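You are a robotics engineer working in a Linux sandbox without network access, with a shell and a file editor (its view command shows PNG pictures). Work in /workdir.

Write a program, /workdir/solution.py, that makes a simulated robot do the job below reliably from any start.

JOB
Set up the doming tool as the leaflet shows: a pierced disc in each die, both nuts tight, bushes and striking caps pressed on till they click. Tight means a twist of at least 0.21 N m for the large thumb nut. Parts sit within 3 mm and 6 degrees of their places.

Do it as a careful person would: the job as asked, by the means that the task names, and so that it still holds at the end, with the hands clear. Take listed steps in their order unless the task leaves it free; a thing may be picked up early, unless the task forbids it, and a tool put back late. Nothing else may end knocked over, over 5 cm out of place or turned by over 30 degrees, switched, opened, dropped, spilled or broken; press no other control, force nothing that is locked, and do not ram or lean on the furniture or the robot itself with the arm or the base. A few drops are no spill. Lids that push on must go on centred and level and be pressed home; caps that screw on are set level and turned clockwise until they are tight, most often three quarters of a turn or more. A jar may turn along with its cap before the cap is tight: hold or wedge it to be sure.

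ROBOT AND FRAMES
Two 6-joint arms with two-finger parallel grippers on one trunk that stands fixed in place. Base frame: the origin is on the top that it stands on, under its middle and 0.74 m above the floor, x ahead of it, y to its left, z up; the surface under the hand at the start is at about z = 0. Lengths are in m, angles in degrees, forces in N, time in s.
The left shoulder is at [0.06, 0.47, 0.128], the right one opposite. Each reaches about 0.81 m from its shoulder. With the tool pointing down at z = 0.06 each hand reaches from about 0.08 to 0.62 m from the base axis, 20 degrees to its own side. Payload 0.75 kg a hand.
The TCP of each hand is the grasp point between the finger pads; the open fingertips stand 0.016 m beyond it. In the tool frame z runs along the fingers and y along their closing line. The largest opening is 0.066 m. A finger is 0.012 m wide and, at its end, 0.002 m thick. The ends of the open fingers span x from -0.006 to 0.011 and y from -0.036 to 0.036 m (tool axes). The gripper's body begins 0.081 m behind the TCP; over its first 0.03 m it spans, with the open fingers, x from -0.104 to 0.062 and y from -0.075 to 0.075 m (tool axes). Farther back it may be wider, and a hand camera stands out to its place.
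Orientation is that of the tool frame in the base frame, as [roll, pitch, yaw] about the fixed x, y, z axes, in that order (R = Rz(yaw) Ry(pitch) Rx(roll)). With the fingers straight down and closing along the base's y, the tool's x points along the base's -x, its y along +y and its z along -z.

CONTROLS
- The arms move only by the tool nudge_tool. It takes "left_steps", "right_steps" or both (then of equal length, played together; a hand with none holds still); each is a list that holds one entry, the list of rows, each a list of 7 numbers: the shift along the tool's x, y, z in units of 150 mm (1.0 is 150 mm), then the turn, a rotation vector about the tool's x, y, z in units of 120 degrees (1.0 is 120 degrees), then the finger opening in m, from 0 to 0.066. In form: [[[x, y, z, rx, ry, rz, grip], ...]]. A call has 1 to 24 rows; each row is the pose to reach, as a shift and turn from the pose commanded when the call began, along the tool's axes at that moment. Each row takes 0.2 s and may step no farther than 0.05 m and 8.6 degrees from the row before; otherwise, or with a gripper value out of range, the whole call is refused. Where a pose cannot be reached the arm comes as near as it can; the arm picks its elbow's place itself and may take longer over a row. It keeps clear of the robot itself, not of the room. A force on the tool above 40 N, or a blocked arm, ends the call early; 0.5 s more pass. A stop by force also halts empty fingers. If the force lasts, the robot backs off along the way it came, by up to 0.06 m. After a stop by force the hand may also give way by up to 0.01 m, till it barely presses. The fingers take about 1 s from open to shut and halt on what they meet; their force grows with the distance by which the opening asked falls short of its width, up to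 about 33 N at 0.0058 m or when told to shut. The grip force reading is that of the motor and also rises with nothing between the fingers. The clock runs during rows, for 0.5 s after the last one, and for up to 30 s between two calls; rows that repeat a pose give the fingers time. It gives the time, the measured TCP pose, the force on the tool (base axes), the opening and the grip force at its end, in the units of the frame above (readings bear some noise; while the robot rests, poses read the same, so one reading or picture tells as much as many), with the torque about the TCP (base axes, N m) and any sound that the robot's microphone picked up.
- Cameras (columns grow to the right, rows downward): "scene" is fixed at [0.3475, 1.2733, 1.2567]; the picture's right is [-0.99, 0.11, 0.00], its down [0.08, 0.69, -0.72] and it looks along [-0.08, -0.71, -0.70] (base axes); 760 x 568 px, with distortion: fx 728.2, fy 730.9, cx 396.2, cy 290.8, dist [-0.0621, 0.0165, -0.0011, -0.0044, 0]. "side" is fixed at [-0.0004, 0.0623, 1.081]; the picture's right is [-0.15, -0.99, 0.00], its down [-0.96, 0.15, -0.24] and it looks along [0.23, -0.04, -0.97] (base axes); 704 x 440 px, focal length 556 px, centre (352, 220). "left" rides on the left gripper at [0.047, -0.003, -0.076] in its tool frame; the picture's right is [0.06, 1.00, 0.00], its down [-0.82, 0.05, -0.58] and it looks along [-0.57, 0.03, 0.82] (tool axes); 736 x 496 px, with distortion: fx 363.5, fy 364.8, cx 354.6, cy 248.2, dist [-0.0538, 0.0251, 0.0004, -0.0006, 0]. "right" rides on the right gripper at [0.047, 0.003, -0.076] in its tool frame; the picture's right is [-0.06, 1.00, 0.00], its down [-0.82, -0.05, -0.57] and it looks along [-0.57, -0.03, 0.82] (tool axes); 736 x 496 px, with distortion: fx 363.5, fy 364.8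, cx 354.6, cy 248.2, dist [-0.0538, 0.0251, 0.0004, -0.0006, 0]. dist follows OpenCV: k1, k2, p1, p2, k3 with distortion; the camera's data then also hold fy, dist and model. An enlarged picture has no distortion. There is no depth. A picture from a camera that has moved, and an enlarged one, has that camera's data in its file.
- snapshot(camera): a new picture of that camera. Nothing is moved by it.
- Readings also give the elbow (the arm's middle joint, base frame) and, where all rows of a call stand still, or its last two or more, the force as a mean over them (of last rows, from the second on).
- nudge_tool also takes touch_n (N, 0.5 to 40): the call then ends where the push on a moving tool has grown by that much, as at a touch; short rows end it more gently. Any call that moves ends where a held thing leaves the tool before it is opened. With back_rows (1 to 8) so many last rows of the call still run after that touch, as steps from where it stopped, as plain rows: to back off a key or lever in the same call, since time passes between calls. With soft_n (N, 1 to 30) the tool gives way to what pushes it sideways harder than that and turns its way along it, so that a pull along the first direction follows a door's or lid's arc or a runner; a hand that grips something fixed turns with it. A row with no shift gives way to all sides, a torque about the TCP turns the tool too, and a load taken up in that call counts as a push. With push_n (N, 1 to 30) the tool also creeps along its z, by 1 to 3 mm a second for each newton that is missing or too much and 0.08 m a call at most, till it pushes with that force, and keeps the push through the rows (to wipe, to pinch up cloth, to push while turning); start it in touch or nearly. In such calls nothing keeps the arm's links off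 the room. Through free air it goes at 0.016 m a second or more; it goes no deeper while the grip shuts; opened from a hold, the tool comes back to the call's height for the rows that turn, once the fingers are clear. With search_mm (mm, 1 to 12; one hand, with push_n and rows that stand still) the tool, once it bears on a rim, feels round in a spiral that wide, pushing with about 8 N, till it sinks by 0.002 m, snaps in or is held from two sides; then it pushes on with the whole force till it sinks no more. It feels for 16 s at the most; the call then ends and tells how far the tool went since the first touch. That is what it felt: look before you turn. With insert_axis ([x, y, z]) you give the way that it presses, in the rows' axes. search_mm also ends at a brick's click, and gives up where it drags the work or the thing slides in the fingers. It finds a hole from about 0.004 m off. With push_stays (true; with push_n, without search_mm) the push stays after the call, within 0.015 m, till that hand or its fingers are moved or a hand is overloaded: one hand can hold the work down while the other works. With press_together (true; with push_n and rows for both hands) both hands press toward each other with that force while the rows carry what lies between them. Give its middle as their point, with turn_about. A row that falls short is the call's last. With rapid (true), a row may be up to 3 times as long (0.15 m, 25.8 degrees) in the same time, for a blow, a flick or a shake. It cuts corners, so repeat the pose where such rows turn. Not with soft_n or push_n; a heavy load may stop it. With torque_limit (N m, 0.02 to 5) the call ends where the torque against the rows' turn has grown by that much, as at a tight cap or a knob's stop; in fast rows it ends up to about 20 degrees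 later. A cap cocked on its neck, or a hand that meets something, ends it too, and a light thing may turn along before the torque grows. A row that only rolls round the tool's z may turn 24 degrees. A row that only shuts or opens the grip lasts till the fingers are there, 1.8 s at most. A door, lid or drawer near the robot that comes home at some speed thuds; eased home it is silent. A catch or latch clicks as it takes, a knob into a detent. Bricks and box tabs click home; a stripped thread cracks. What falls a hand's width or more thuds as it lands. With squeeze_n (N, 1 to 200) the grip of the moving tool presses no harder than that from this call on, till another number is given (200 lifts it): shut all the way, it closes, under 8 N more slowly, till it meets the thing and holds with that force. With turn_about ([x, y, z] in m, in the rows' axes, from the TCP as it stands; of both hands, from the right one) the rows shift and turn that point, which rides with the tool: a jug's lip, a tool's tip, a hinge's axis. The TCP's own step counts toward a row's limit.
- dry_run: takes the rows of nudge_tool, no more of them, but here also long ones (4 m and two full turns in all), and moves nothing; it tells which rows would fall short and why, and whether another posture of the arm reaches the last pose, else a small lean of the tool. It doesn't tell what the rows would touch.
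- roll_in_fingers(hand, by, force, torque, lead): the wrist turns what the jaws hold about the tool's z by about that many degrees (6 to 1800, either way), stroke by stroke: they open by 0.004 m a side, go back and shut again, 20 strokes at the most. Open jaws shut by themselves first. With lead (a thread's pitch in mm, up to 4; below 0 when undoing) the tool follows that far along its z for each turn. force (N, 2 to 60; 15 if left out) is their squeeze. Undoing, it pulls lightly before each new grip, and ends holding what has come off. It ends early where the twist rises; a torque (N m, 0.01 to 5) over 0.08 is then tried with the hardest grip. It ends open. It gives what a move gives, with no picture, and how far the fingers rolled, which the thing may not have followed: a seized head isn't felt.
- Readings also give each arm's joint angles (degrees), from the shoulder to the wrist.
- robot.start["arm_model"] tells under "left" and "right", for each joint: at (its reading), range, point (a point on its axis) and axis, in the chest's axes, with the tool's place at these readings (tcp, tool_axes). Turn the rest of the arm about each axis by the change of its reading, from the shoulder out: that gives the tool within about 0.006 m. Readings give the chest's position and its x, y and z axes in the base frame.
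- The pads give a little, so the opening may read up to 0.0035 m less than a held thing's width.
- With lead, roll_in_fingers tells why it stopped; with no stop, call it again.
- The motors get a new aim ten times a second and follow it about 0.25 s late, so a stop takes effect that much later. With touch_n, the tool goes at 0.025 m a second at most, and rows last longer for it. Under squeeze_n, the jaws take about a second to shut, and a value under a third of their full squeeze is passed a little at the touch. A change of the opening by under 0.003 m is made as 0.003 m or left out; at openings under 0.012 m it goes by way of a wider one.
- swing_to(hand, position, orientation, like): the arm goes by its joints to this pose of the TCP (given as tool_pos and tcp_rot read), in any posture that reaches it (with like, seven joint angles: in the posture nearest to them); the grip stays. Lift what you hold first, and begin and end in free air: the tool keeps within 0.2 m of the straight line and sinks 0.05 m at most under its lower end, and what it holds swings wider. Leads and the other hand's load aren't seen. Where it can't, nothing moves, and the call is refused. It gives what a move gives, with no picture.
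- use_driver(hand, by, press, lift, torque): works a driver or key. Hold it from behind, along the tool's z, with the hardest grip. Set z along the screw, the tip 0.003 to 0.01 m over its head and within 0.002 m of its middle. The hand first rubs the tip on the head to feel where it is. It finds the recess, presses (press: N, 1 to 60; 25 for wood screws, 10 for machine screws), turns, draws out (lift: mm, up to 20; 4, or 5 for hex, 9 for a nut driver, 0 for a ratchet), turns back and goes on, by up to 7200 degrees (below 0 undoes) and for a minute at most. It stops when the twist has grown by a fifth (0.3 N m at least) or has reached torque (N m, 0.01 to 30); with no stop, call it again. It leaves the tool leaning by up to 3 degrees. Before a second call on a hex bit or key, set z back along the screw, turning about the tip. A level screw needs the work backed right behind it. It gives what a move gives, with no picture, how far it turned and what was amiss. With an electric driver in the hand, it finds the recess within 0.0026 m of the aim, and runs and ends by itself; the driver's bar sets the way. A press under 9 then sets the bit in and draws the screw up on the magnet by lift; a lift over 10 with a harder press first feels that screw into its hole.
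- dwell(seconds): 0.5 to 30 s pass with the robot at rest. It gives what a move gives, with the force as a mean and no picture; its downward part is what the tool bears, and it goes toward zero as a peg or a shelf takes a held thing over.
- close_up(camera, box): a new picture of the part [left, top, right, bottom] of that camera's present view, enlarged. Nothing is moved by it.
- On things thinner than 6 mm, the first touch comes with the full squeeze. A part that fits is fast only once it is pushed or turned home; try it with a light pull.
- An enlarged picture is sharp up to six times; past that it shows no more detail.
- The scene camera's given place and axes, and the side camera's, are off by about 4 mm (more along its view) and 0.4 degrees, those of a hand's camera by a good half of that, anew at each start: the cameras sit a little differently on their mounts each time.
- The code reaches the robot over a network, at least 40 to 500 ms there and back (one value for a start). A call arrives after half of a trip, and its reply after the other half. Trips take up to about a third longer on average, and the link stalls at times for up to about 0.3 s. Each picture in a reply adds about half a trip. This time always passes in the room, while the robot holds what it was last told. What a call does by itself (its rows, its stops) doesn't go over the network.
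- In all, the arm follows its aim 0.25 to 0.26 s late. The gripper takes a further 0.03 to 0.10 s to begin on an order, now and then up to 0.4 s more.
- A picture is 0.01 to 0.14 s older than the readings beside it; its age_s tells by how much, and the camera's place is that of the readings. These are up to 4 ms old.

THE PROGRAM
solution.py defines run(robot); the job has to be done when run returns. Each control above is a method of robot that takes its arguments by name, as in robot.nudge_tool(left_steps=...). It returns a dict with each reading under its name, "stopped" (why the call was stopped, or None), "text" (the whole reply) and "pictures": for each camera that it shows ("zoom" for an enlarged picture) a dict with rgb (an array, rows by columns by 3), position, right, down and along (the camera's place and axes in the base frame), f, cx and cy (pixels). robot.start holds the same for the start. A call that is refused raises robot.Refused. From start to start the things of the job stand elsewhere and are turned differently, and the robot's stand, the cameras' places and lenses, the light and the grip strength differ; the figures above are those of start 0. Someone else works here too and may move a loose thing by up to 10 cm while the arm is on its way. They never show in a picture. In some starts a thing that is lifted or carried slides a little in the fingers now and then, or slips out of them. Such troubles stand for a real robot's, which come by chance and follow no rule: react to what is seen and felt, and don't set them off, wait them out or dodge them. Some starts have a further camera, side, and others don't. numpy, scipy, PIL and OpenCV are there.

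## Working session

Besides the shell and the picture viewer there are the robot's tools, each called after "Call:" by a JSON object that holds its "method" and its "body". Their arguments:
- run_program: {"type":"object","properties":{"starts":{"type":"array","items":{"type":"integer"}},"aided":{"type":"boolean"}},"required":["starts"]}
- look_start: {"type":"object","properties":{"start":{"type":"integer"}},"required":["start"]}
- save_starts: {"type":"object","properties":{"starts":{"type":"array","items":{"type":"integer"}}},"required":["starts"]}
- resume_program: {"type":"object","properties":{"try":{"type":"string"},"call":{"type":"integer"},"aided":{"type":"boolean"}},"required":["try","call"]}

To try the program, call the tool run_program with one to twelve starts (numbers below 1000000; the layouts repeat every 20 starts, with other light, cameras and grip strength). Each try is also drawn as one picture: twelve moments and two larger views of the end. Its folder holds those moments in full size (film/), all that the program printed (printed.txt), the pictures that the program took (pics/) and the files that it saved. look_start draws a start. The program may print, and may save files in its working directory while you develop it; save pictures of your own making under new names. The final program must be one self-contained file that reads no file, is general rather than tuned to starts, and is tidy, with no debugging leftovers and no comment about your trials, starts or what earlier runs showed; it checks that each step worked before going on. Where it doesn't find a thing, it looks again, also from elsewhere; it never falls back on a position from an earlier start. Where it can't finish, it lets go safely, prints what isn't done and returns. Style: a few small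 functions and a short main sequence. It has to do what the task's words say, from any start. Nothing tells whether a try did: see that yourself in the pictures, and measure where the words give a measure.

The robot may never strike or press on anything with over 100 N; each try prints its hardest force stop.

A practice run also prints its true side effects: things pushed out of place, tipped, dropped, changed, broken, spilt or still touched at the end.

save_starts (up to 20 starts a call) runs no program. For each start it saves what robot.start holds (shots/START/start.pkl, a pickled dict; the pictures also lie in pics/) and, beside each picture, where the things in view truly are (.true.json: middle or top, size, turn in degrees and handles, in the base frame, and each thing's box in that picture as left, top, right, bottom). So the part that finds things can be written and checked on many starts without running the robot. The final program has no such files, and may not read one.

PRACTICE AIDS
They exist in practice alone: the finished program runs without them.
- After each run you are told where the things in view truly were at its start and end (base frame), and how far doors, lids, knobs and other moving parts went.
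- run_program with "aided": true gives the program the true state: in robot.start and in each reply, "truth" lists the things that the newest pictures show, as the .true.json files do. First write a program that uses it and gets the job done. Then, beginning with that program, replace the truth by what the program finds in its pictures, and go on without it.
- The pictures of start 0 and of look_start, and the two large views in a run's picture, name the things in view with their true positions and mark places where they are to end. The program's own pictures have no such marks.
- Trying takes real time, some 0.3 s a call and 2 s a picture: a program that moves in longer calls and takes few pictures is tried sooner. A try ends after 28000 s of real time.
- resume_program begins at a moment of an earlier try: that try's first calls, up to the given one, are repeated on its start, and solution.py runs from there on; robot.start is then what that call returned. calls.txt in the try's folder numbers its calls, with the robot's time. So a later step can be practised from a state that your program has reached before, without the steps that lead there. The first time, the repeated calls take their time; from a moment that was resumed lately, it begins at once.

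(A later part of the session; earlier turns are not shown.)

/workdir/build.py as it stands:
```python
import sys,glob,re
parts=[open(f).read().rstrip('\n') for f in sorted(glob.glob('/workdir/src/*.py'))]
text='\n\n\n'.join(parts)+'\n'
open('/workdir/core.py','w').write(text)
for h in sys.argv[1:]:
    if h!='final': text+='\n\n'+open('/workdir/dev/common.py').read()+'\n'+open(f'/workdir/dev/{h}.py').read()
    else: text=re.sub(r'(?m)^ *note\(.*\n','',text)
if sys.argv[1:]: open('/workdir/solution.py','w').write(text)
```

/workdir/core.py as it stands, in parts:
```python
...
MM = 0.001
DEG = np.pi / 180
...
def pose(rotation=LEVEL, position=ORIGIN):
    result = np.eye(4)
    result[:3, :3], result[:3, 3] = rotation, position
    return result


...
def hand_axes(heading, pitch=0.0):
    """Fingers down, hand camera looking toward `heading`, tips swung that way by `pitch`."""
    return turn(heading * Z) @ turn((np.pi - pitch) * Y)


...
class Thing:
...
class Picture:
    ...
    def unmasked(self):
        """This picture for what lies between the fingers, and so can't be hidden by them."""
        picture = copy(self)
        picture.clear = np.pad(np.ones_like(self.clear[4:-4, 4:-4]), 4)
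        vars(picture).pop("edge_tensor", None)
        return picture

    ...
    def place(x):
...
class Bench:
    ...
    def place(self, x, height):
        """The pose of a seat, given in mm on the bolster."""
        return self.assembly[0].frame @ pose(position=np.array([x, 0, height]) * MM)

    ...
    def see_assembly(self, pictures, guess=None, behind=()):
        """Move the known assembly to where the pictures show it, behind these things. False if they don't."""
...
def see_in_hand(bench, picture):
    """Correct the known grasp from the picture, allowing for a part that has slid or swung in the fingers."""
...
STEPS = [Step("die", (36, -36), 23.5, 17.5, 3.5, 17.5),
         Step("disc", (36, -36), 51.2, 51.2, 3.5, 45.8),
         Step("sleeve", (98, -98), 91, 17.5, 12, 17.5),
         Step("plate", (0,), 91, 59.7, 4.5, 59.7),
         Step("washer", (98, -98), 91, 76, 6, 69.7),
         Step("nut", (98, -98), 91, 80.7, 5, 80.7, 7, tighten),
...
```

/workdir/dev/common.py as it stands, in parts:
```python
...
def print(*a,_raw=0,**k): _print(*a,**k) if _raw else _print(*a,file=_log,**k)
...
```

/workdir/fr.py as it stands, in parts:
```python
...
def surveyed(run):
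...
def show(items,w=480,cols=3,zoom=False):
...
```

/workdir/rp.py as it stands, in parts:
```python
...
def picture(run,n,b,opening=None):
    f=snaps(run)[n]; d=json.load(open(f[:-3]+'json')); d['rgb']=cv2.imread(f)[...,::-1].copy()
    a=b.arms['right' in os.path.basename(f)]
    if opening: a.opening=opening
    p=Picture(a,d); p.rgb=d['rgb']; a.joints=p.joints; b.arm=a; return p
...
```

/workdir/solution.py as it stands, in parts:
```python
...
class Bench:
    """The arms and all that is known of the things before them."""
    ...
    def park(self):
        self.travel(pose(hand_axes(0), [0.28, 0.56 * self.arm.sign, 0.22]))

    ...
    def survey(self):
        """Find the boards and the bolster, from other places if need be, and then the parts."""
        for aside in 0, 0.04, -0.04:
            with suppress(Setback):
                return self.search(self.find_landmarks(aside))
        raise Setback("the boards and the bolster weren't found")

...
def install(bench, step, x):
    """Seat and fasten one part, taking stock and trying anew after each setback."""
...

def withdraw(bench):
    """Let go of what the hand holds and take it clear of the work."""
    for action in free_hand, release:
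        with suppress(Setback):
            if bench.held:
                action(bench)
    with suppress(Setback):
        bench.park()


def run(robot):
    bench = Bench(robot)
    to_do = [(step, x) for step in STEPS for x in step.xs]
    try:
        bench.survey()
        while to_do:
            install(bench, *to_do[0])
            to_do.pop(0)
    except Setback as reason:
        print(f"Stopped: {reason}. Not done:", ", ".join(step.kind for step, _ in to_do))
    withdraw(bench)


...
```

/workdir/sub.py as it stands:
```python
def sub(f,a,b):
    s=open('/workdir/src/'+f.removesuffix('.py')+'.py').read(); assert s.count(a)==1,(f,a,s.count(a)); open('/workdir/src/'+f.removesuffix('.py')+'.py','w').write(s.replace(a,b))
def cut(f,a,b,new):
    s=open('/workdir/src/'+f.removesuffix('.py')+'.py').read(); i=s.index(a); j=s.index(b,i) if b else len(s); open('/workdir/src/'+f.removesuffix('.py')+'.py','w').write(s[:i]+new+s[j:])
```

View /workdir/v/a.png

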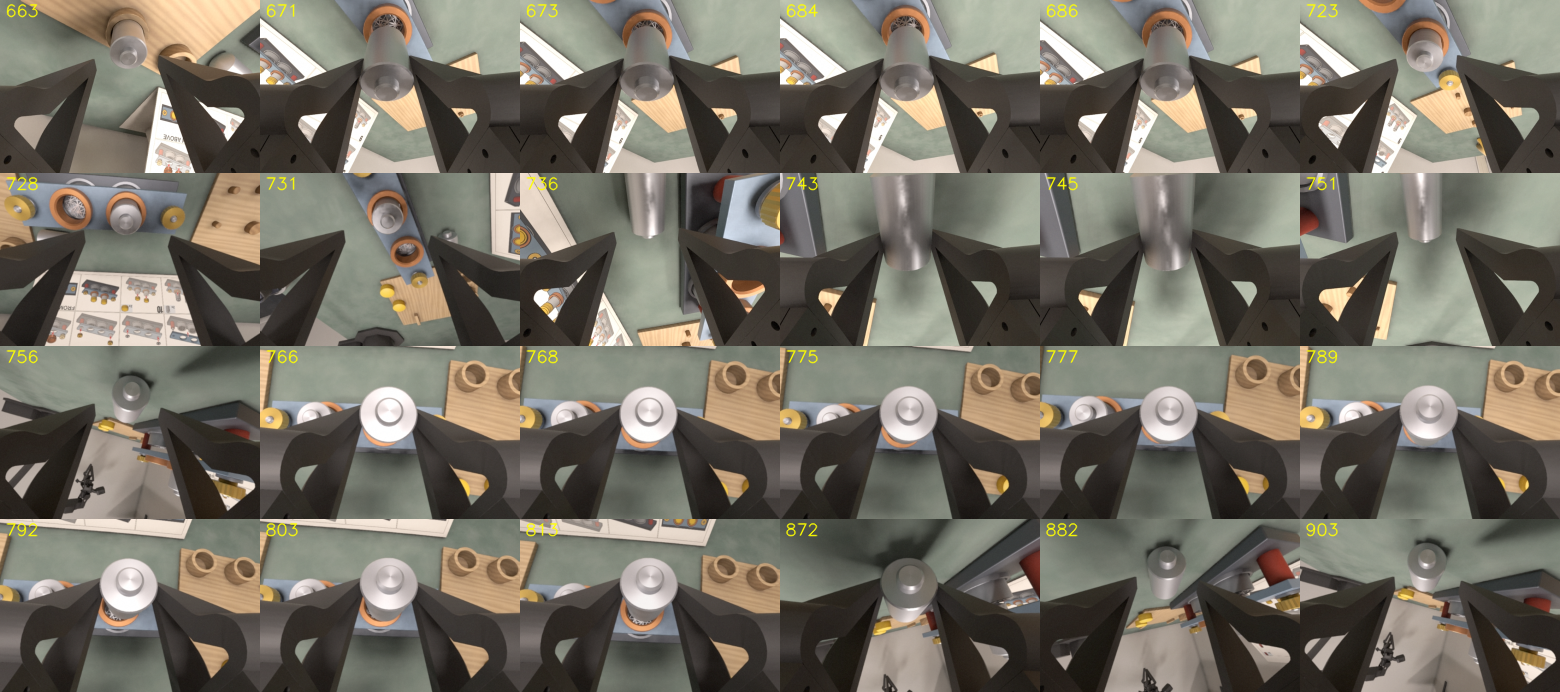

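```bash
cd /workdir && cat > t36.py <<'EOF'
from fr import *
import core
np.set_printoptions(precision=1,suppress=True,linewidth=200)
L=[]
core.note=lambda what,arm,part,frame=None,score=None: L.append((what,[round(r.score,2) for r in score] if what=='hand' else round(score,2)))
run='049_start120'; b,P=surveyed(run); items=[]
for s in STEPS[:7]:
    for x in s.xs: b.assembly.append(Thing(s.kind,b.place(x,s.seat-s.travel)))
def go(ns,pitch,xs):
    for i,n in enumerate(ns):
        p=picture(run,n,b,.034); T=b.arm.tool; b.arm.stopped=''
        if i==0:
            b.held=Thing('punch',pose()); pad=np.array([4,0,8])*MM
            b.grasp=pose(hand_axes(0,pitch*DEG),48*MM*Z)@pose(position=-pad)
        L.clear(); see_in_hand(b,p); ok=b.see_assembly([p]); f=b.held.frame
        x=min((36,-36),key=lambda x:norm(b.place(x,0)[:2,3]-f[:2,3]))
        print(n,b.arm.side,'foot',(f[:3,3]-b.place(x,82)[:3,3])/MM,'axis',f[:2,2]/DEG,'pitch %.1f'%(np.arctan2(*inv(b.grasp)[[0,2],2]*[1,-1])/DEG),L,ok,b.assembly[0].frame[:3,3]/MM)
        if n in xs: items.append((p.unmasked(),[Thing('punch',f)]+[Thing(t.kind,t.frame) for t in b.assembly if t.kind in('bush','plate')],str(n)))
    b.assembly.append(Thing('punch',b.place(x,46.4)))
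go([671,673,684,686,699,701,713,715],0,[673,715])
p=picture(run,766,b,.034); T=b.arm.tool; print(T[:3,0],T[:3,2]*100)
go([766,768,775,777,789,792,803,805,813,815,822,824,834,836,845,847,860,862],50*np.sign(T[2,0])*-1,[768,789,805,836])
show(items,480,3,True)
EOF
python3 t36.py
```

```text
fit 0.6637768570335274
671 right foot [ 2.6  1.5 16.3] axis [0.8 0.2] pitch -10.0 [('hand', [np.float64(0.57), np.float64(1.21)]), ('assembly', np.float64(0.65))] True [323.2 -17.    0.3]
673 right foot [ 0.1 -1.8 10.2] axis [0.5 0.1] pitch -10.1 [('hand', [np.float64(1.2), np.float64(1.2)]), ('assembly', np.float64(0.7))] True [323.4 -16.3   0.2]
684 right foot [-0.3  1.1 16.5] axis [ 0.2 -0.2] pitch -9.9 [('hand', [np.float64(1.21), np.float64(1.21)]), ('assembly', np.float64(0.72))] True [323.8 -16.6   0.2]
686 right foot [ 0.3 -0.6  9.5] axis [0.1 0.4] pitch -10.2 [('hand', [np.float64(1.22), np.float64(1.22)]), ('assembly', np.float64(0.71))] True [323.7 -16.6   0.5]
699 right foot [-0.1  0.8 17.9] axis [0.4 0. ] pitch -10.3 [('hand', [np.float64(1.21), np.float64(1.26)]), ('assembly', np.float64(0.7))] True [323.3 -16.6   0.5]
701 right foot [ 0.1 -0.2  7.8] axis [0.2 0.4] pitch -10.4 [('hand', [np.float64(1.22), np.float64(1.22)]), ('assembly', np.float64(0.68))] True [323.6 -16.7   0.6]
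713 right foot [ 1.9  1.7 20.5] axis [-0.2 -0.7] pitch -10.1 [('hand', [np.float64(1.21), np.float64(1.21)]), ('assembly', np.float64(0.72))] True [323.8 -16.7   0.6]
715 right foot [ 0.1 -1.1  2.3] axis [0.4 0.7] pitch -10.3 [('hand', [np.float64(1.23), np.float64(1.23)]), ('assembly', np.float64(0.62))] True [323.  -16.1   0.3]
[ 0.8 -0.   0.6] [ 63.8   0.2 -77. ]
766 left foot [-5.6 -0.3 13.4] axis [ 2.6 -0.6] pitch 42.3 [('hand', [np.float64(0.77), np.float64(1.19)]), ('assembly', np.float64(0.75))] True [324.4 -15.   -0.2]
768 left foot [-2.3 -0.5  9.3] axis [1.8 1.1] pitch 40.8 [('hand', [np.float64(1.16), np.float64(1.44)]), ('assembly', np.float64(0.74))] True [324.2 -15.2  -0.1]
775 left foot [-2.9 -1.8 20.4] axis [3.1 1.4] pitch 41.7 [('hand', [np.float64(1.44), np.float64(1.41)]), ('assembly', np.float64(0.7))] True [324.4 -14.9  -0.4]
777 left foot [-8. -2.  8.] axis [3.5 1.5] pitch 41.7 [('hand', [np.float64(1.44), np.float64(1.44)]), ('assembly', np.float64(0.75))] True [324.1 -14.9  -0.3]
789 left foot [-7.8 -0.1 19.9] axis [7.2 0.8] pitch 45.0 [('hand', [np.float64(0.72), np.float64(1.28)]), ('assembly', np.float64(0.75))] True [324.3 -14.9  -0.4]
792 left foot [-1.  -5.4 16.1] axis [-1.6  1.8] pitch 45.0 [('hand', [np.float64(1.25), np.float64(1.3)]), ('assembly', np.float64(0.75))] True [324.5 -14.6  -0.6]
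803 left foot [-3.7 -3.  13.6] axis [2.6 1.6] pitch 48.8 [('hand', [np.float64(0.87), np.float64(1.26)]), ('assembly', np.float64(0.77))] True [324.6 -14.7  -0.8]
805 left foot [-0.1 -0.7  6.5] axis [-0.4  0.8] pitch 49.2 [('hand', [np.float64(1.3), np.float64(1.3)]), ('assembly', np.float64(0.75))] True [324.7 -14.7  -1.1]
813 left foot [ 0.1 -1.6 17.2] axis [-1.   1.1] pitch 49.0 [('hand', [np.float64(1.27), np.float64(1.28)]), ('assembly', np.float64(0.76))] True [324.7 -14.6  -1. ]
815 left foot [ 0.3 -2.7  6.7] axis [-0.9  1.1] pitch 49.0 [('hand', [np.float64(1.3), np.float64(1.3)]), ('assembly', np.float64(0.73))] True [324.9 -14.7  -1. ]
822 left foot [-0.6 -2.9 15. ] axis [-0.6  1. ] pitch 49.1 [('hand', [np.float64(1.28), np.float64(1.28)]), ('assembly', np.float64(0.75))] True [324.6 -14.4  -1. ]
824 left foot [-0.4  0.   2.8] axis [-0.4  0.9] pitch 49.4 [('hand', [np.float64(1.31), np.float64(1.31)]), ('assembly', np.float64(0.73))] True [324.7 -14.7  -1.1]
834 left foot [ 0.5 -3.5 13.7] axis [-1.4  1.3] pitch 49.1 [('hand', [np.float64(1.31), np.float64(1.3)]), ('assembly', np.float64(0.76))] True [324.7 -14.7  -1. ]
836 left foot [ 0.8 -3.   6.5] axis [-1.2  1.1] pitch 49.1 [('hand', [np.float64(1.3), np.float64(1.3)]), ('assembly', np.float64(0.76))] True [325.  -14.7  -1. ]
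845 left foot [ 0.8 -2.2 14.9] axis [-0.9  1.5] pitch 49.1 [('hand', [np.float64(1.3), np.float64(1.3)]), ('assembly', np.float64(0.75))] True [324.7 -14.5  -1.1]
847 left foot [ 1.5 -3.   8. ] axis [-1.3  1.1] pitch 49.2 [('hand', [np.float64(1.29), np.float64(1.28)]), ('assembly', np.float64(0.74))] True [324.7 -14.5  -1.2]
860 left foot [ 0.4 -1.6 14.2] axis [-0.4  1. ] pitch 49.4 [('hand', [np.float64(1.26), np.float64(1.26)]), ('assembly', np.float64(0.79))] True [324.6 -14.6  -1. ]
862 left foot [-0.6 -0.6  6.3] axis [-0.5  1. ] pitch 49.6 [('hand', [np.float64(1.29), np.float64(1.29)]), ('assembly', np.float64(0.74))] True [324.6 -14.6  -0.9]
```

View /workdir/v/a.png

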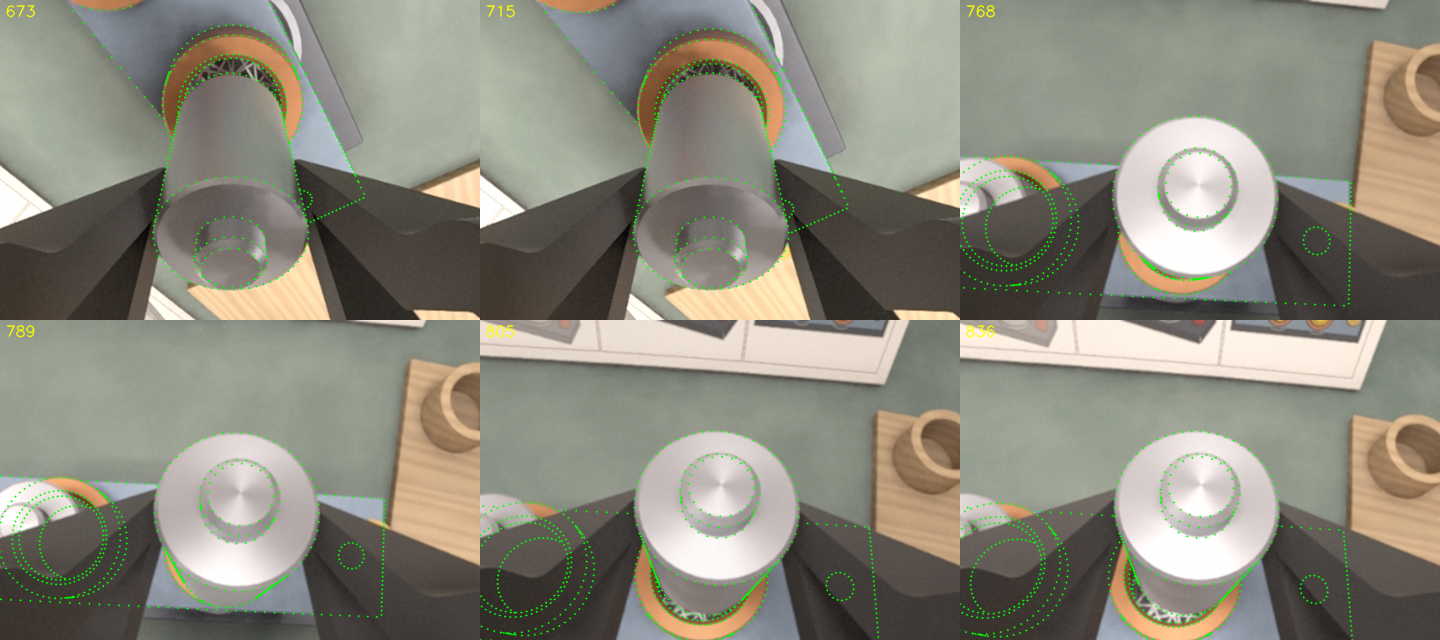

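```bash
cd /workdir && cat > t37.py <<'EOF'
import glob,re,collections,numpy as np
N=collections.Counter(); F=collections.Counter(); ex=collections.defaultdict(list)
LEE=dict(die=3.5,disc=3.5,sleeve=12,plate=4.5,washer=6,nut=5,bush=4,punch=8,cap=3.5)
for f in sorted(glob.glob('runs/04[3-8]_*/log.txt')+glob.glob('runs/050*/log.txt')):
    kind=None
    for l in open(f):
        w=l.split()
        if len(w)>4 and w[3]=='leg': kind=w[4]; stage='STAGE' in l
        if len(w)>4 and w[3]=='lowered' and kind and not stage:
            P=re.findall(r'\[(\S+) (\S+) (\S+)\](-?\d+)',l); P=np.array(P,float); N[kind]+=1
            if P[-1,2]>=LEE[kind]: F[kind]+=1; ex[kind].append(f[6:8]+'_'+f[14:17].strip('/')+' '+w[0]+w[2]+' '+' '.join('(%.0f,%.0f,%.0f)%d'%tuple(p) for p in P[-5:]))
print({k:(F[k],N[k]) for k in N})
for k in ('punch',): print('\n'.join(ex[k][:40]))
EOF
python3 t37.py
```

```text
{'die': (0, 71), 'disc': (0, 66), 'sleeve': (3, 67), 'plate': (5, 36), 'washer': (18, 84), 'nut': (8, 73), 'bush': (12, 74), 'punch': (8, 69), 'cap': (0, 64)}
43_38 622r (-0,-1,35)-4 (0,2,33)1 (1,2,30)3 (1,3,30)16
43_38 635r (-0,-0,37)-4 (1,2,34)-1 (1,2,31)0 (1,2,29)13 (1,3,29)16
44_44 739l (0,0,39)0 (0,-1,36)0 (-0,0,31)0 (-0,-3,28)7 (0,-4,28)9
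44_48 663l (0,-0,35)0 (0,-0,32)-1 (-0,-0,30)0 (0,-0,27)6 (0,-1,26)8
46_67 798r (1,2,38)-1 (1,2,33)-2 (1,2,30)-3 (1,3,29)6 (1,3,29)7
46_74 931l (-1,0,37)-2 (1,0,33)-3 (1,-0,30)0 (0,-3,28)10 (-0,-6,28)12
48_87 1062l (0,-0,33)-2 (0,-2,31)0 (2,-2,30)7
50_104 709l (-0,-0,35)-1 (1,-0,33)2 (1,0,29)-2 (2,-3,28)7
```

```bash
cd /workdir && python3 - <<'EOF'
from sub import *
cut('90_main','def withdraw(bench):',None,'''def withdraw(bench):
    """Let go of what the hand holds and take it clear of the work, whatever has gone wrong before."""
    for action in free_hand, release:
        with suppress(Exception):
            if bench.held:
                action(bench)
    with suppress(Setback):
        bench.park()


def run(robot):
    bench = Bench(robot)
    to_do = [(step, x) for step in STEPS for x in step.xs]
    try:
        bench.survey()
        while to_do:
            install(bench, *to_do[0])
            to_do.pop(0)
    except Exception as reason:
        print(f"Stopped: {reason}. Not done:", ", ".join(step.kind for step, _ in to_do))
    withdraw(bench)
''')
EOF
python3 build.py final && python3 lint.py; awk 'length>120{print FILENAME": "FNR}' solution.py; cp -r src old/src_g; python3 build.py full
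```

```text
long pick 28
long __init__ 28
```

Call:
{"method": "run_program", "body": {"starts": [120,124,125,126,127,128,129,130,131,135,140,154]}}

```text
start 120: the program ran to its end; ended at 1293 s after 811 calls; force stops 0; side effects: none; picture: runs/051_start120/film.png
truly, at the start (base frame, m): die bolster middle [0.328, -0.014, 0.046], turned -89.0 degrees; guide plate middle [0.333, -0.365, 0.026], turned -5.0 degrees; cup die middle [0.43, 0.332, 0.024], turned -90.0 degrees; pierced disc middle [0.35, 0.355, 0.024], turned -90.0 degrees; post sleeve middle [0.355, 0.178, 0.03], turned 39.0 degrees; thick washer middle [0.285, 0.365, 0.021], turned -90.0 degrees; doming punch middle [0.409, -0.11, 0.018], turned 175.0 degrees; cup die middle [0.43, 0.228, 0.024], turned -90.0 degrees; pierced disc middle [0.35, 0.28, 0.024], turned -90.0 degrees; post sleeve middle [0.257, 0.184, 0.03], turned 41.0 degrees; thick washer middle [0.285, 0.25, 0.021], turned -90.0 degrees; doming punch middle [0.429, -0.288, 0.044], turned -95.0 degrees; large thumb nut middle [0.243, 0.325, 0.017], turned -90.0 degrees; guide bush middle [0.334, -0.2, 0.02], turned -140.0 degrees; striking cap middle [0.234, -0.18, 0.019], turned 144.0 degrees; large thumb nut middle [0.404, 0.151, 0.008], turned 11.0 degrees
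truly, at the end (base frame, m): die bolster middle [0.328, -0.014, 0.046], turned -89.0 degrees; guide plate middle [0.328, -0.013, 0.065], turned 91.0 degrees; cup die middle [0.328, -0.05, 0.033], turned -119.0 degrees; pierced disc middle [0.329, -0.05, 0.046], turned -115.0 degrees; post sleeve middle [0.33, -0.112, 0.039], turned 52.0 degrees; thick washer middle [0.33, -0.112, 0.072], turned 76.0 degrees; doming punch middle [0.329, -0.049, 0.082], turned -42.0 degrees; cup die middle [0.328, 0.022, 0.033], turned -90.0 degrees; pierced disc middle [0.328, 0.023, 0.046], turned -119.0 degrees; post sleeve middle [0.327, 0.084, 0.039], turned 40.0 degrees; thick washer middle [0.326, 0.084, 0.072], turned -115.0 degrees; doming punch middle [0.329, 0.023, 0.082], turned -64.0 degrees; large thumb nut middle [0.327, 0.084, 0.081], turned 129.0 degrees; guide bush middle [0.329, -0.049, 0.071], turned -138.0 degrees; striking cap middle [0.329, -0.049, 0.118], turned 175.0 degrees; large thumb nut middle [0.33, -0.112, 0.081], turned 7.0 degrees

start 124: the program ran to its end; ended at 1500 s after 881 calls; force stops 0; side effects: none; picture: runs/051_start124/film.png
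truly, at the start (base frame, m): die bolster middle [0.282, -0.135, 0.046], turned -166.0 degrees; guide plate middle [0.345, -0.505, 0.026], turned 0.0 degrees; cup die middle [0.434, 0.207, 0.024], turned 88.0 degrees; pierced disc middle [0.349, 0.204, 0.024], turned -93.0 degrees; post sleeve middle [0.356, 0.043, 0.03], turned -161.0 degrees; thick washer middle [0.285, 0.218, 0.021], turned -93.0 degrees; doming punch middle [0.44, -0.242, 0.018], turned -1.0 degrees; cup die middle [0.422, 0.073, 0.024], turned -93.0 degrees; pierced disc middle [0.345, 0.129, 0.024], turned -93.0 degrees; post sleeve middle [0.22, 0.115, 0.03], turned -104.0 degrees; thick washer middle [0.278, 0.103, 0.021], turned -93.0 degrees; doming punch middle [0.408, -0.385, 0.044], turned 174.0 degrees; large thumb nut middle [0.271, 0.171, 0.017], turned 80.0 degrees; guide bush middle [0.327, -0.314, 0.02], turned -144.0 degrees; striking cap middle [0.26, -0.335, 0.019], turned -90.0 degrees; large thumb nut middle [0.224, 0.041, 0.017], turned -23.0 degrees
truly, at the end (base frame, m): die bolster middle [0.282, -0.135, 0.046], turned -166.0 degrees; guide plate middle [0.282, -0.135, 0.065], turned 14.0 degrees; cup die middle [0.318, -0.127, 0.033], turned 132.0 degrees; pierced disc middle [0.246, -0.144, 0.046], turned -113.0 degrees; post sleeve middle [0.378, -0.112, 0.039], turned 179.0 degrees; thick washer middle [0.187, -0.158, 0.072], turned 54.0 degrees; doming punch middle [0.246, -0.144, 0.082], turned -80.0 degrees; cup die middle [0.246, -0.143, 0.033], turned -62.0 degrees; pierced disc middle [0.317, -0.127, 0.046], turned 101.0 degrees; post sleeve middle [0.187, -0.158, 0.039], turned -121.0 degrees; thick washer middle [0.377, -0.111, 0.072], turned 99.0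 degrees; doming punch middle [0.317, -0.127, 0.082], turned -126.0 degrees; large thumb nut middle [0.187, -0.158, 0.081], turned 158.0 degrees; guide bush middle [0.247, -0.144, 0.071], turned -122.0 degrees; striking cap middle [0.246, -0.144, 0.118], turned -62.0 degrees; large thumb nut middle [0.377, -0.112, 0.081], turned -115.0 degrees

start 125: the program ran to its end; ended at 1149 s after 747 calls; force stops 0; side effects: none; picture: runs/051_start125/film.png
truly, at the start (base frame, m): die bolster middle [0.229, 0.028, 0.046], turned 7.0 degrees; guide plate middle [0.28, -0.317, 0.026], turned -1.0 degrees; cup die middle [0.38, 0.382, 0.024], turned -90.0 degrees; pierced disc middle [0.3, 0.405, 0.024], turned -90.0 degrees; post sleeve middle [0.3, 0.252, 0.03], turned -90.0 degrees; thick washer middle [0.235, 0.415, 0.021], turned -90.0 degrees; doming punch middle [0.379, -0.081, 0.035], turned -111.0 degrees; cup die middle [0.38, 0.278, 0.024], turned -90.0 degrees; pierced disc middle [0.3, 0.33, 0.024], turned -90.0 degrees; post sleeve middle [0.31, 0.201, 0.021], turned 47.0 degrees; thick washer middle [0.235, 0.3, 0.021], turned -90.0 degrees; doming punch middle [0.37, -0.234, 0.044], turned -91.0 degrees; large thumb nut middle [0.199, 0.231, 0.017], turned -4.0 degrees; guide bush middle [0.313, -0.16, 0.02], turned -178.0 degrees; striking cap middle [0.208, -0.166, 0.019], turned -148.0 degrees; large thumb nut middle [0.221, 0.341, 0.017], turned -94.0 degrees
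truly, at the end (base frame, m): die bolster middle [0.229, 0.028, 0.046], turned 7.0 degrees; guide plate middle [0.229, 0.029, 0.065], turned 7.0 degrees; cup die middle [0.193, 0.024, 0.033], turned -65.0 degrees; pierced disc middle [0.192, 0.024, 0.046], turned -161.0 degrees; post sleeve middle [0.326, 0.041, 0.039], turned -84.0 degrees; thick washer middle [0.131, 0.016, 0.072], turned -101.0 degrees; doming punch middle [0.193, 0.025, 0.082], turned -88.0 degrees; cup die middle [0.264, 0.032, 0.033], turned -67.0 degrees; pierced disc middle [0.264, 0.032, 0.046], turned -94.0 degrees; post sleeve middle [0.131, 0.016, 0.039], turned 38.0 degrees; thick washer middle [0.327, 0.041, 0.072], turned -100.0 degrees; doming punch middle [0.264, 0.033, 0.082], turned 6.0 degrees; large thumb nut middle [0.326, 0.04, 0.081], turned -80.0 degrees; guide bush middle [0.193, 0.024, 0.071], turned -156.0 degrees; striking cap middle [0.193, 0.025, 0.118], turned -121.0 degrees; large thumb nut middle [0.132, 0.017, 0.081], turned -156.0 degrees

start 126: the program ran to its end; ended at 1420 s after 750 calls; force stops 0; side effects: none; picture: runs/051_start126/film.png
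truly, at the start (base frame, m): die bolster middle [0.293, -0.103, 0.046], turned 154.0 degrees; guide plate middle [0.324, -0.444, 0.026], turned -3.0 degrees; cup die middle [0.427, 0.264, 0.024], turned 10.0 degrees; pierced disc middle [0.35, 0.255, 0.024], turned -90.0 degrees; post sleeve middle [0.211, 0.04, 0.011], turned -179.0 degrees; thick washer middle [0.285, 0.265, 0.021], turned -90.0 degrees; doming punch middle [0.422, -0.279, 0.044], turned -93.0 degrees; cup die middle [0.43, 0.128, 0.024], turned -90.0 degrees; pierced disc middle [0.35, 0.18, 0.024], turned -90.0 degrees; post sleeve middle [0.222, 0.174, 0.03], turned -148.0 degrees; thick washer middle [0.285, 0.15, 0.021], turned -90.0 degrees; doming punch middle [0.417, -0.364, 0.044], turned -93.0 degrees; large thumb nut middle [0.272, 0.194, 0.017], turned -113.0 degrees; guide bush middle [0.343, -0.266, 0.02], turned -44.0 degrees; striking cap middle [0.24, -0.25, 0.019], turned 73.0 degrees; large thumb nut middle [0.307, 0.089, 0.017], turned -101.0 degrees
truly, at the end (base frame, m): die bolster middle [0.292, -0.105, 0.046], turned 153.0 degrees; guide plate middle [0.292, -0.105, 0.065], turned -27.0 degrees; cup die middle [0.324, -0.121, 0.033], turned -2.0 degrees; pierced disc middle [0.259, -0.089, 0.046], turned -116.0 degrees; post sleeve middle [0.379, -0.15, 0.039], turned -17.0 degrees; thick washer middle [0.205, -0.061, 0.072], turned 165.0 degrees; doming punch middle [0.324, -0.122, 0.082], turned -91.0 degrees; cup die middle [0.259, -0.089, 0.033], turned -69.0 degrees; pierced disc middle [0.324, -0.121, 0.046], turned 49.0 degrees; post sleeve middle [0.205, -0.061, 0.039], turned -160.0 degrees; thick washer middle [0.38, -0.15, 0.072], turned 93.0 degrees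; doming punch middle [0.259, -0.089, 0.082], turned -61.0 degrees; large thumb nut middle [0.38, -0.149, 0.081], turned 166.0 degrees; guide bush middle [0.259, -0.089, 0.071], turned -42.0 degrees; striking cap middle [0.324, -0.122, 0.118], turned 136.0 degrees; large thumb nut middle [0.205, -0.061, 0.081], turned -143.0 degrees

start 127: the program ran to its end; ended at 1336 s after 798 calls; force stops 0; side effects: none; picture: runs/051_start127/film.png
truly, at the start (base frame, m): die bolster middle [0.288, -0.039, 0.046], turned -91.0 degrees; guide plate middle [0.345, -0.405, 0.026], turned 0.0 degrees; cup die middle [0.423, 0.322, 0.024], turned -141.0 degrees; pierced disc middle [0.35, 0.305, 0.024], turned -90.0 degrees; post sleeve middle [0.224, 0.223, 0.03], turned -153.0 degrees; thick washer middle [0.285, 0.315, 0.021], turned -90.0 degrees; doming punch middle [0.425, -0.134, 0.018], turned 3.0 degrees; cup die middle [0.435, 0.143, 0.024], turned 56.0 degrees; pierced disc middle [0.35, 0.23, 0.024], turned -90.0 degrees; post sleeve middle [0.298, 0.099, 0.02], turned -36.0 degrees; thick washer middle [0.285, 0.2, 0.021], turned -90.0 degrees; doming punch middle [0.433, -0.32, 0.044], turned -90.0 degrees; large thumb nut middle [0.243, 0.275, 0.017], turned -90.0 degrees; guide bush middle [0.348, -0.217, 0.02], turned 77.0 degrees; striking cap middle [0.263, -0.205, 0.019], turned 167.0 degrees; large thumb nut middle [0.228, 0.327, 0.017], turned 58.0 degrees
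truly, at the end (base frame, m): die bolster middle [0.288, -0.039, 0.046], turned -91.0 degrees; guide plate middle [0.287, -0.039, 0.065], turned 89.0 degrees; cup die middle [0.287, -0.075, 0.033], turned -177.0 degrees; pierced disc middle [0.289, -0.003, 0.046], turned -120.0 degrees; post sleeve middle [0.289, 0.06, 0.039], turned -151.0 degrees; thick washer middle [0.29, 0.059, 0.072], turned -116.0 degrees; doming punch middle [0.286, -0.075, 0.082], turned -41.0 degrees; cup die middle [0.288, -0.002, 0.033], turned 55.0 degrees; pierced disc middle [0.287, -0.075, 0.046], turned -101.0 degrees; post sleeve middle [0.286, -0.137, 0.039], turned 43.0 degrees; thick washer middle [0.286, -0.137, 0.072], turned -78.0 degrees; doming punch middle [0.289, -0.004, 0.082], turned 9.0 degrees; large thumb nut middle [0.285, -0.137, 0.081], turned -152.0 degrees; guide bush middle [0.287, -0.075, 0.071], turned 90.0 degrees; striking cap middle [0.286, -0.075, 0.118], turned 151.0 degrees; large thumb nut middle [0.29, 0.059, 0.081], turned 21.0 degrees

start 128: the program ran to its end; ended at 1213 s after 752 calls; force stops 0; side effects: none; picture: runs/051_start128/film.png
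truly, at the start (base frame, m): die bolster middle [0.322, -0.038, 0.046], turned -13.0 degrees; guide plate middle [0.345, -0.405, 0.026], turned 0.0 degrees; cup die middle [0.437, 0.258, 0.024], turned -40.0 degrees; pierced disc middle [0.35, 0.305, 0.024], turned -90.0 degrees; post sleeve middle [0.289, 0.124, 0.03], turned 135.0 degrees; thick washer middle [0.285, 0.315, 0.021], turned -90.0 degrees; doming punch middle [0.432, -0.143, 0.018], turned -177.0 degrees; cup die middle [0.43, 0.178, 0.024], turned -90.0 degrees; pierced disc middle [0.35, 0.23, 0.024], turned -90.0 degrees; post sleeve middle [0.278, 0.275, 0.03], turned -109.0 degrees; thick washer middle [0.285, 0.2, 0.021], turned -90.0 degrees; doming punch middle [0.433, -0.32, 0.044], turned -90.0 degrees; large thumb nut middle [0.224, 0.147, 0.017], turned -52.0 degrees; guide bush middle [0.345, -0.185, 0.016], turned -93.0 degrees; striking cap middle [0.246, -0.242, 0.019], turned -25.0 degrees; large thumb nut middle [0.372, 0.108, 0.009], turned 15.0 degrees
truly, at the end (base frame, m): die bolster middle [0.322, -0.04, 0.046], turned -14.0 degrees; guide plate middle [0.321, -0.04, 0.065], turned -14.0 degrees; cup die middle [0.357, -0.049, 0.033], turned -39.0 degrees; pierced disc middle [0.287, -0.031, 0.046], turned -133.0 degrees; post sleeve middle [0.227, -0.015, 0.039], turned 135.0 degrees; thick washer middle [0.226, -0.015, 0.072], turned -128.0 degrees; doming punch middle [0.356, -0.049, 0.082], turned -96.0 degrees; cup die middle [0.287, -0.031, 0.033], turned -91.0 degrees; pierced disc middle [0.357, -0.048, 0.046], turned -104.0 degrees; post sleeve middle [0.416, -0.064, 0.039], turned -77.0 degrees; thick washer middle [0.416, -0.064, 0.072], turned 60.0 degrees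; doming punch middle [0.287, -0.031, 0.082], turned -89.0 degrees; large thumb nut middle [0.227, -0.016, 0.081], turned -91.0 degrees; guide bush middle [0.356, -0.049, 0.071], turned -138.0 degrees; striking cap middle [0.356, -0.049, 0.12], turned 6.0 degrees; large thumb nut middle [0.417, -0.064, 0.081], turned -31.0 degrees

start 129: the program ran to its end; ended at 1346 s after 720 calls; force stops 0; side effects: none; picture: runs/051_start129/film.png
truly, at the start (base frame, m): die bolster middle [0.24, 0.047, 0.046], turned 34.0 degrees; guide plate middle [0.274, -0.305, 0.026], turned -7.0 degrees; cup die middle [0.38, 0.382, 0.024], turned -90.0 degrees; pierced disc middle [0.3, 0.405, 0.024], turned -90.0 degrees; post sleeve middle [0.149, 0.203, 0.011], turned -43.0 degrees; thick washer middle [0.235, 0.415, 0.021], turned -90.0 degrees; doming punch middle [0.381, -0.146, 0.044], turned -97.0 degrees; cup die middle [0.38, 0.278, 0.024], turned -90.0 degrees; pierced disc middle [0.3, 0.33, 0.024], turned -90.0 degrees; post sleeve middle [0.382, 0.204, 0.021], turned 37.0 degrees; thick washer middle [0.235, 0.3, 0.021], turned -90.0 degrees; doming punch middle [0.371, -0.231, 0.044], turned -97.0 degrees; large thumb nut middle [0.204, 0.351, 0.017], turned 143.0 degrees; guide bush middle [0.303, -0.107, 0.02], turned 2.0 degrees; striking cap middle [0.198, -0.117, 0.019], turned 94.0 degrees; large thumb nut middle [0.281, 0.277, 0.017], turned -91.0 degrees
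truly, at the end (base frame, m): die bolster middle [0.24, 0.047, 0.046], turned 34.0 degrees; guide plate middle [0.239, 0.047, 0.065], turned 34.0 degrees; cup die middle [0.21, 0.026, 0.033], turned -132.0 degrees; pierced disc middle [0.211, 0.026, 0.046], turned -178.0 degrees; post sleeve middle [0.158, -0.008, 0.039], turned 99.0 degrees; thick washer middle [0.158, -0.008, 0.072], turned -161.0 degrees; doming punch middle [0.209, 0.027, 0.082], turned -77.0 degrees; cup die middle [0.27, 0.067, 0.033], turned -131.0 degrees; pierced disc middle [0.271, 0.067, 0.046], turned -143.0 degrees; post sleeve middle [0.32, 0.101, 0.039], turned 83.0 degrees; thick washer middle [0.32, 0.101, 0.072], turned -104.0 degrees; doming punch middle [0.27, 0.067, 0.082], turned -78.0 degrees; large thumb nut middle [0.321, 0.102, 0.081], turned 131.0 degrees; guide bush middle [0.269, 0.067, 0.071], turned 5.0 degrees; striking cap middle [0.27, 0.067, 0.118], turned 112.0 degrees; large thumb nut middle [0.158, -0.008, 0.081], turned -156.0 degrees

start 130: the program ran to its end; ended at 1217 s after 803 calls; force stops 0; side effects: none; picture: runs/051_start130/film.png
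truly, at the start (base frame, m): die bolster middle [0.3, -0.14, 0.046], turned -90.0 degrees; guide plate middle [0.345, -0.505, 0.026], turned 0.0 degrees; cup die middle [0.433, 0.154, 0.024], turned 95.0 degrees; pierced disc middle [0.35, 0.205, 0.024], turned -90.0 degrees; post sleeve middle [0.287, 0.143, 0.03], turned -177.0 degrees; thick washer middle [0.285, 0.215, 0.021], turned -90.0 degrees; doming punch middle [0.433, -0.335, 0.044], turned -90.0 degrees; cup die middle [0.421, 0.038, 0.024], turned 153.0 degrees; pierced disc middle [0.35, 0.13, 0.024], turned -90.0 degrees; post sleeve middle [0.262, 0.029, 0.03], turned 156.0 degrees; thick washer middle [0.285, 0.1, 0.021], turned -90.0 degrees; doming punch middle [0.433, -0.42, 0.044], turned -90.0 degrees; large thumb nut middle [0.224, 0.201, 0.017], turned -5.0 degrees; guide bush middle [0.312, -0.349, 0.02], turned -13.0 degrees; striking cap middle [0.221, -0.286, 0.015], turned -150.0 degrees; large thumb nut middle [0.243, 0.08, 0.017], turned -90.0 degrees
truly, at the end (base frame, m): die bolster middle [0.3, -0.14, 0.046], turned -90.0 degrees; guide plate middle [0.3, -0.14, 0.065], turned 90.0 degrees; cup die middle [0.3, -0.175, 0.033], turned 48.0 degrees; pierced disc middle [0.3, -0.176, 0.046], turned -64.0 degrees; post sleeve middle [0.3, -0.238, 0.039], turned -159.0 degrees; thick washer middle [0.3, -0.042, 0.072], turned -110.0 degrees; doming punch middle [0.3, -0.104, 0.082], turned -90.0 degrees; cup die middle [0.3, -0.103, 0.033], turned 124.0 degrees; pierced disc middle [0.299, -0.103, 0.046], turned -105.0 degrees; post sleeve middle [0.3, -0.042, 0.039], turned 142.0 degrees; thick washer middle [0.301, -0.239, 0.072], turned 98.0 degrees; doming punch middle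 [0.3, -0.176, 0.082], turned -104.0 degrees; large thumb nut middle [0.3, -0.238, 0.081], turned -65.0 degrees; guide bush middle [0.3, -0.104, 0.071], turned 18.0 degrees; striking cap middle [0.3, -0.176, 0.118], turned -165.0 degrees; large thumb nut middle [0.3, -0.042, 0.081], turned -97.0 degrees

start 131: the program ran to its end; ended at 2759 s after 1472 calls; force stops 0; side effects: none; picture: runs/051_start131/film.png
truly, at the start (base frame, m): die bolster middle [0.27, -0.089, 0.046], turned -100.0 degrees; guide plate middle [0.345, -0.455, 0.026], turned 0.0 degrees; cup die middle [0.425, 0.283, 0.024], turned 52.0 degrees; pierced disc middle [0.35, 0.255, 0.024], turned -90.0 degrees; post sleeve middle [0.41, 0.043, 0.011], turned 173.0 degrees; thick washer middle [0.285, 0.265, 0.021], turned -90.0 degrees; doming punch middle [0.443, -0.191, 0.018], turned 0.0 degrees; cup die middle [0.43, 0.128, 0.024], turned -90.0 degrees; pierced disc middle [0.35, 0.18, 0.024], turned -90.0 degrees; post sleeve middle [0.288, 0.071, 0.03], turned -115.0 degrees; thick washer middle [0.285, 0.15, 0.021], turned -90.0 degrees; doming punch middle [0.433, -0.37, 0.044], turned -90.0 degrees; large thumb nut middle [0.235, 0.248, 0.017], turned -59.0 degrees; guide bush middle [0.345, -0.285, 0.02], turned -90.0 degrees; striking cap middle [0.239, -0.307, 0.019], turned 62.0 degrees; large thumb nut middle [0.243, 0.13, 0.017], turned -90.0 degrees
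truly, at the end (base frame, m): die bolster middle [0.27, -0.089, 0.046], turned -100.0 degrees; guide plate middle [0.27, -0.089, 0.065], turned 80.0 degrees; cup die middle [0.277, -0.053, 0.033], turned 41.0 degrees; pierced disc middle [0.263, -0.124, 0.046], turned -101.0 degrees; post sleeve middle [0.252, -0.184, 0.039], turned -22.0 degrees; thick washer middle [0.287, 0.008, 0.072], turned -119.0 degrees; doming punch middle [0.5, -0.191, 0.018], turned -178.0 degrees; cup die middle [0.263, -0.124, 0.033], turned -100.0 degrees; pierced disc middle [0.277, -0.053, 0.046], turned -116.0 degrees; post sleeve middle [0.287, 0.008, 0.039], turned -124.0 degrees; thick washer middle [0.253, -0.185, 0.072], turned -73.0 degrees; doming punch middle [0.276, -0.053, 0.082], turned -85.0 degrees; large thumb nut middle [0.287, 0.008, 0.081], turned -168.0 degrees; guide bush middle [0.276, -0.054, 0.071], turned -56.0 degrees; striking cap middle [0.238, -0.307, 0.019], turned 62.0 degrees; large thumb nut middle [0.253, -0.185, 0.081], turned -104.0 degrees

start 135: the program ran to its end; ended at 1331 s after 868 calls; force stops 0; side effects: none; picture: runs/051_start135/film.png
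truly, at the start (base frame, m): die bolster middle [0.319, -0.089, 0.046], turned 32.0 degrees; guide plate middle [0.325, -0.466, 0.026], turned 1.0 degrees; cup die middle [0.43, 0.232, 0.024], turned -90.0 degrees; pierced disc middle [0.35, 0.255, 0.024], turned -90.0 degrees; post sleeve middle [0.353, 0.125, 0.03], turned -11.0 degrees; thick washer middle [0.285, 0.265, 0.021], turned -90.0 degrees; doming punch middle [0.41, -0.294, 0.044], turned -89.0 degrees; cup die middle [0.43, 0.128, 0.024], turned -90.0 degrees; pierced disc middle [0.35, 0.18, 0.024], turned -90.0 degrees; post sleeve middle [0.428, 0.034, 0.011], turned -2.0 degrees; thick washer middle [0.285, 0.15, 0.021], turned -90.0 degrees; doming punch middle [0.411, -0.379, 0.044], turned -89.0 degrees; large thumb nut middle [0.256, 0.211, 0.017], turned 14.0 degrees; guide bush middle [0.346, -0.301, 0.02], turned -87.0 degrees; striking cap middle [0.237, -0.298, 0.019], turned -89.0 degrees; large thumb nut middle [0.243, 0.13, 0.017], turned -90.0 degrees
truly, at the end (base frame, m): die bolster middle [0.319, -0.089, 0.046], turned 32.0 degrees; guide plate middle [0.319, -0.088, 0.065], turned 32.0 degrees; cup die middle [0.349, -0.07, 0.033], turned -29.0 degrees; pierced disc middle [0.349, -0.07, 0.046], turned -91.0 degrees; post sleeve middle [0.402, -0.037, 0.039], turned -1.0 degrees; thick washer middle [0.401, -0.037, 0.072], turned -77.0 degrees; doming punch middle [0.349, -0.069, 0.082], turned -73.0 degrees; cup die middle [0.289, -0.107, 0.033], turned -119.0 degrees; pierced disc middle [0.289, -0.107, 0.046], turned -132.0 degrees; post sleeve middle [0.235, -0.141, 0.039], turned -155.0 degrees; thick washer middle [0.235, -0.14, 0.072], turned 42.0 degrees; doming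 punch middle [0.288, -0.107, 0.082], turned -43.0 degrees; large thumb nut middle [0.235, -0.14, 0.081], turned -174.0 degrees; guide bush middle [0.288, -0.107, 0.071], turned -57.0 degrees; striking cap middle [0.289, -0.108, 0.12], turned -73.0 degrees; large thumb nut middle [0.402, -0.037, 0.081], turned 114.0 degrees

start 140: the program ran to its end; ended at 1471 s after 962 calls; force stops 0; side effects: none; picture: runs/051_start140/film.png
truly, at the start (base frame, m): die bolster middle [0.328, -0.013, 0.046], turned -89.0 degrees; guide plate middle [0.333, -0.365, 0.026], turned -5.0 degrees; cup die middle [0.43, 0.332, 0.024], turned -90.0 degrees; pierced disc middle [0.35, 0.355, 0.024], turned -90.0 degrees; post sleeve middle [0.355, 0.178, 0.03], turned 39.0 degrees; thick washer middle [0.285, 0.365, 0.021], turned -90.0 degrees; doming punch middle [0.409, -0.11, 0.018], turned 175.0 degrees; cup die middle [0.43, 0.228, 0.024], turned -90.0 degrees; pierced disc middle [0.35, 0.28, 0.024], turned -90.0 degrees; post sleeve middle [0.257, 0.184, 0.03], turned 41.0 degrees; thick washer middle [0.285, 0.25, 0.021], turned -90.0 degrees; doming punch middle [0.429, -0.288, 0.044], turned -95.0 degrees; large thumb nut middle [0.243, 0.325, 0.017], turned -90.0 degrees; guide bush middle [0.334, -0.2, 0.02], turned -140.0 degrees; striking cap middle [0.235, -0.18, 0.019], turned 144.0 degrees; large thumb nut middle [0.404, 0.151, 0.008], turned 11.0 degrees
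truly, at the end (base frame, m): die bolster middle [0.328, -0.014, 0.046], turned -89.0 degrees; guide plate middle [0.328, -0.014, 0.065], turned 91.0 degrees; cup die middle [0.329, -0.05, 0.033], turned -119.0 degrees; pierced disc middle [0.329, -0.05, 0.046], turned -117.0 degrees; post sleeve middle [0.327, 0.084, 0.039], turned 25.0 degrees; thick washer middle [0.329, -0.111, 0.072], turned 81.0 degrees; doming punch middle [0.329, -0.05, 0.082], turned 82.0 degrees; cup die middle [0.327, 0.022, 0.033], turned -91.0 degrees; pierced disc middle [0.328, 0.023, 0.046], turned -118.0 degrees; post sleeve middle [0.33, -0.111, 0.039], turned 54.0 degrees; thick washer middle [0.326, 0.084, 0.072], turned -116.0 degrees; doming punch middle [0.328, 0.022, 0.082], turned -63.0 degrees; large thumb nut middle [0.33, -0.112, 0.081], turned 148.0 degrees; guide bush middle [0.329, -0.05, 0.071], turned -140.0 degrees; striking cap middle [0.328, 0.022, 0.118], turned 174.0 degrees; large thumb nut middle [0.327, 0.084, 0.081], turned -14.0 degrees

start 154: the program ran to its end; ended at 1220 s after 762 calls; force stops 1, the hardest at 46 N; side effects: none; picture: runs/051_start154/film.png
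truly, at the start (base frame, m): die bolster middle [0.231, 0.006, 0.046], turned 3.0 degrees; guide plate middle [0.276, -0.4, 0.026], turned -4.0 degrees; cup die middle [0.368, 0.234, 0.024], turned 166.0 degrees; pierced disc middle [0.3, 0.305, 0.024], turned -90.0 degrees; post sleeve middle [0.36, 0.174, 0.03], turned 80.0 degrees; thick washer middle [0.235, 0.315, 0.021], turned -90.0 degrees; doming punch middle [0.383, -0.147, 0.018], turned -5.0 degrees; cup die middle [0.366, 0.104, 0.021], turned -107.0 degrees; pierced disc middle [0.3, 0.23, 0.024], turned -90.0 degrees; post sleeve middle [0.248, 0.25, 0.03], turned -103.0 degrees; thick washer middle [0.235, 0.2, 0.021], turned -90.0 degrees; doming punch middle [0.369, -0.321, 0.044], turned -94.0 degrees; large thumb nut middle [0.208, 0.125, 0.017], turned 84.0 degrees; guide bush middle [0.287, -0.231, 0.02], turned -94.0 degrees; striking cap middle [0.201, -0.196, 0.019], turned 63.0 degrees; large thumb nut middle [0.27, 0.148, 0.017], turned -45.0 degrees
truly, at the end (base frame, m): die bolster middle [0.231, 0.006, 0.046], turned 3.0 degrees; guide plate middle [0.23, 0.006, 0.065], turned 3.0 degrees; cup die middle [0.267, 0.008, 0.033], turned -177.0 degrees; pierced disc middle [0.195, 0.004, 0.046], turned -118.0 degrees; post sleeve middle [0.329, 0.012, 0.039], turned 81.0 degrees; thick washer middle [0.133, 0.001, 0.072], turned -76.0 degrees; doming punch middle [0.194, 0.005, 0.082], turned 23.0 degrees; cup die middle [0.195, 0.005, 0.033], turned -30.0 degrees; pierced disc middle [0.267, 0.008, 0.046], turned -118.0 degrees; post sleeve middle [0.133, 0.001, 0.039], turned -42.0 degrees; thick washer middle [0.328, 0.012, 0.072], turned -86.0 degrees; doming punch middle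 [0.266, 0.009, 0.082], turned -75.0 degrees; large thumb nut middle [0.328, 0.012, 0.081], turned -21.0 degrees; guide bush middle [0.266, 0.009, 0.071], turned -77.0 degrees; striking cap middle [0.266, 0.009, 0.118], turned 66.0 degrees; large thumb nut middle [0.133, 0.001, 0.081], turned 55.0 degrees
```

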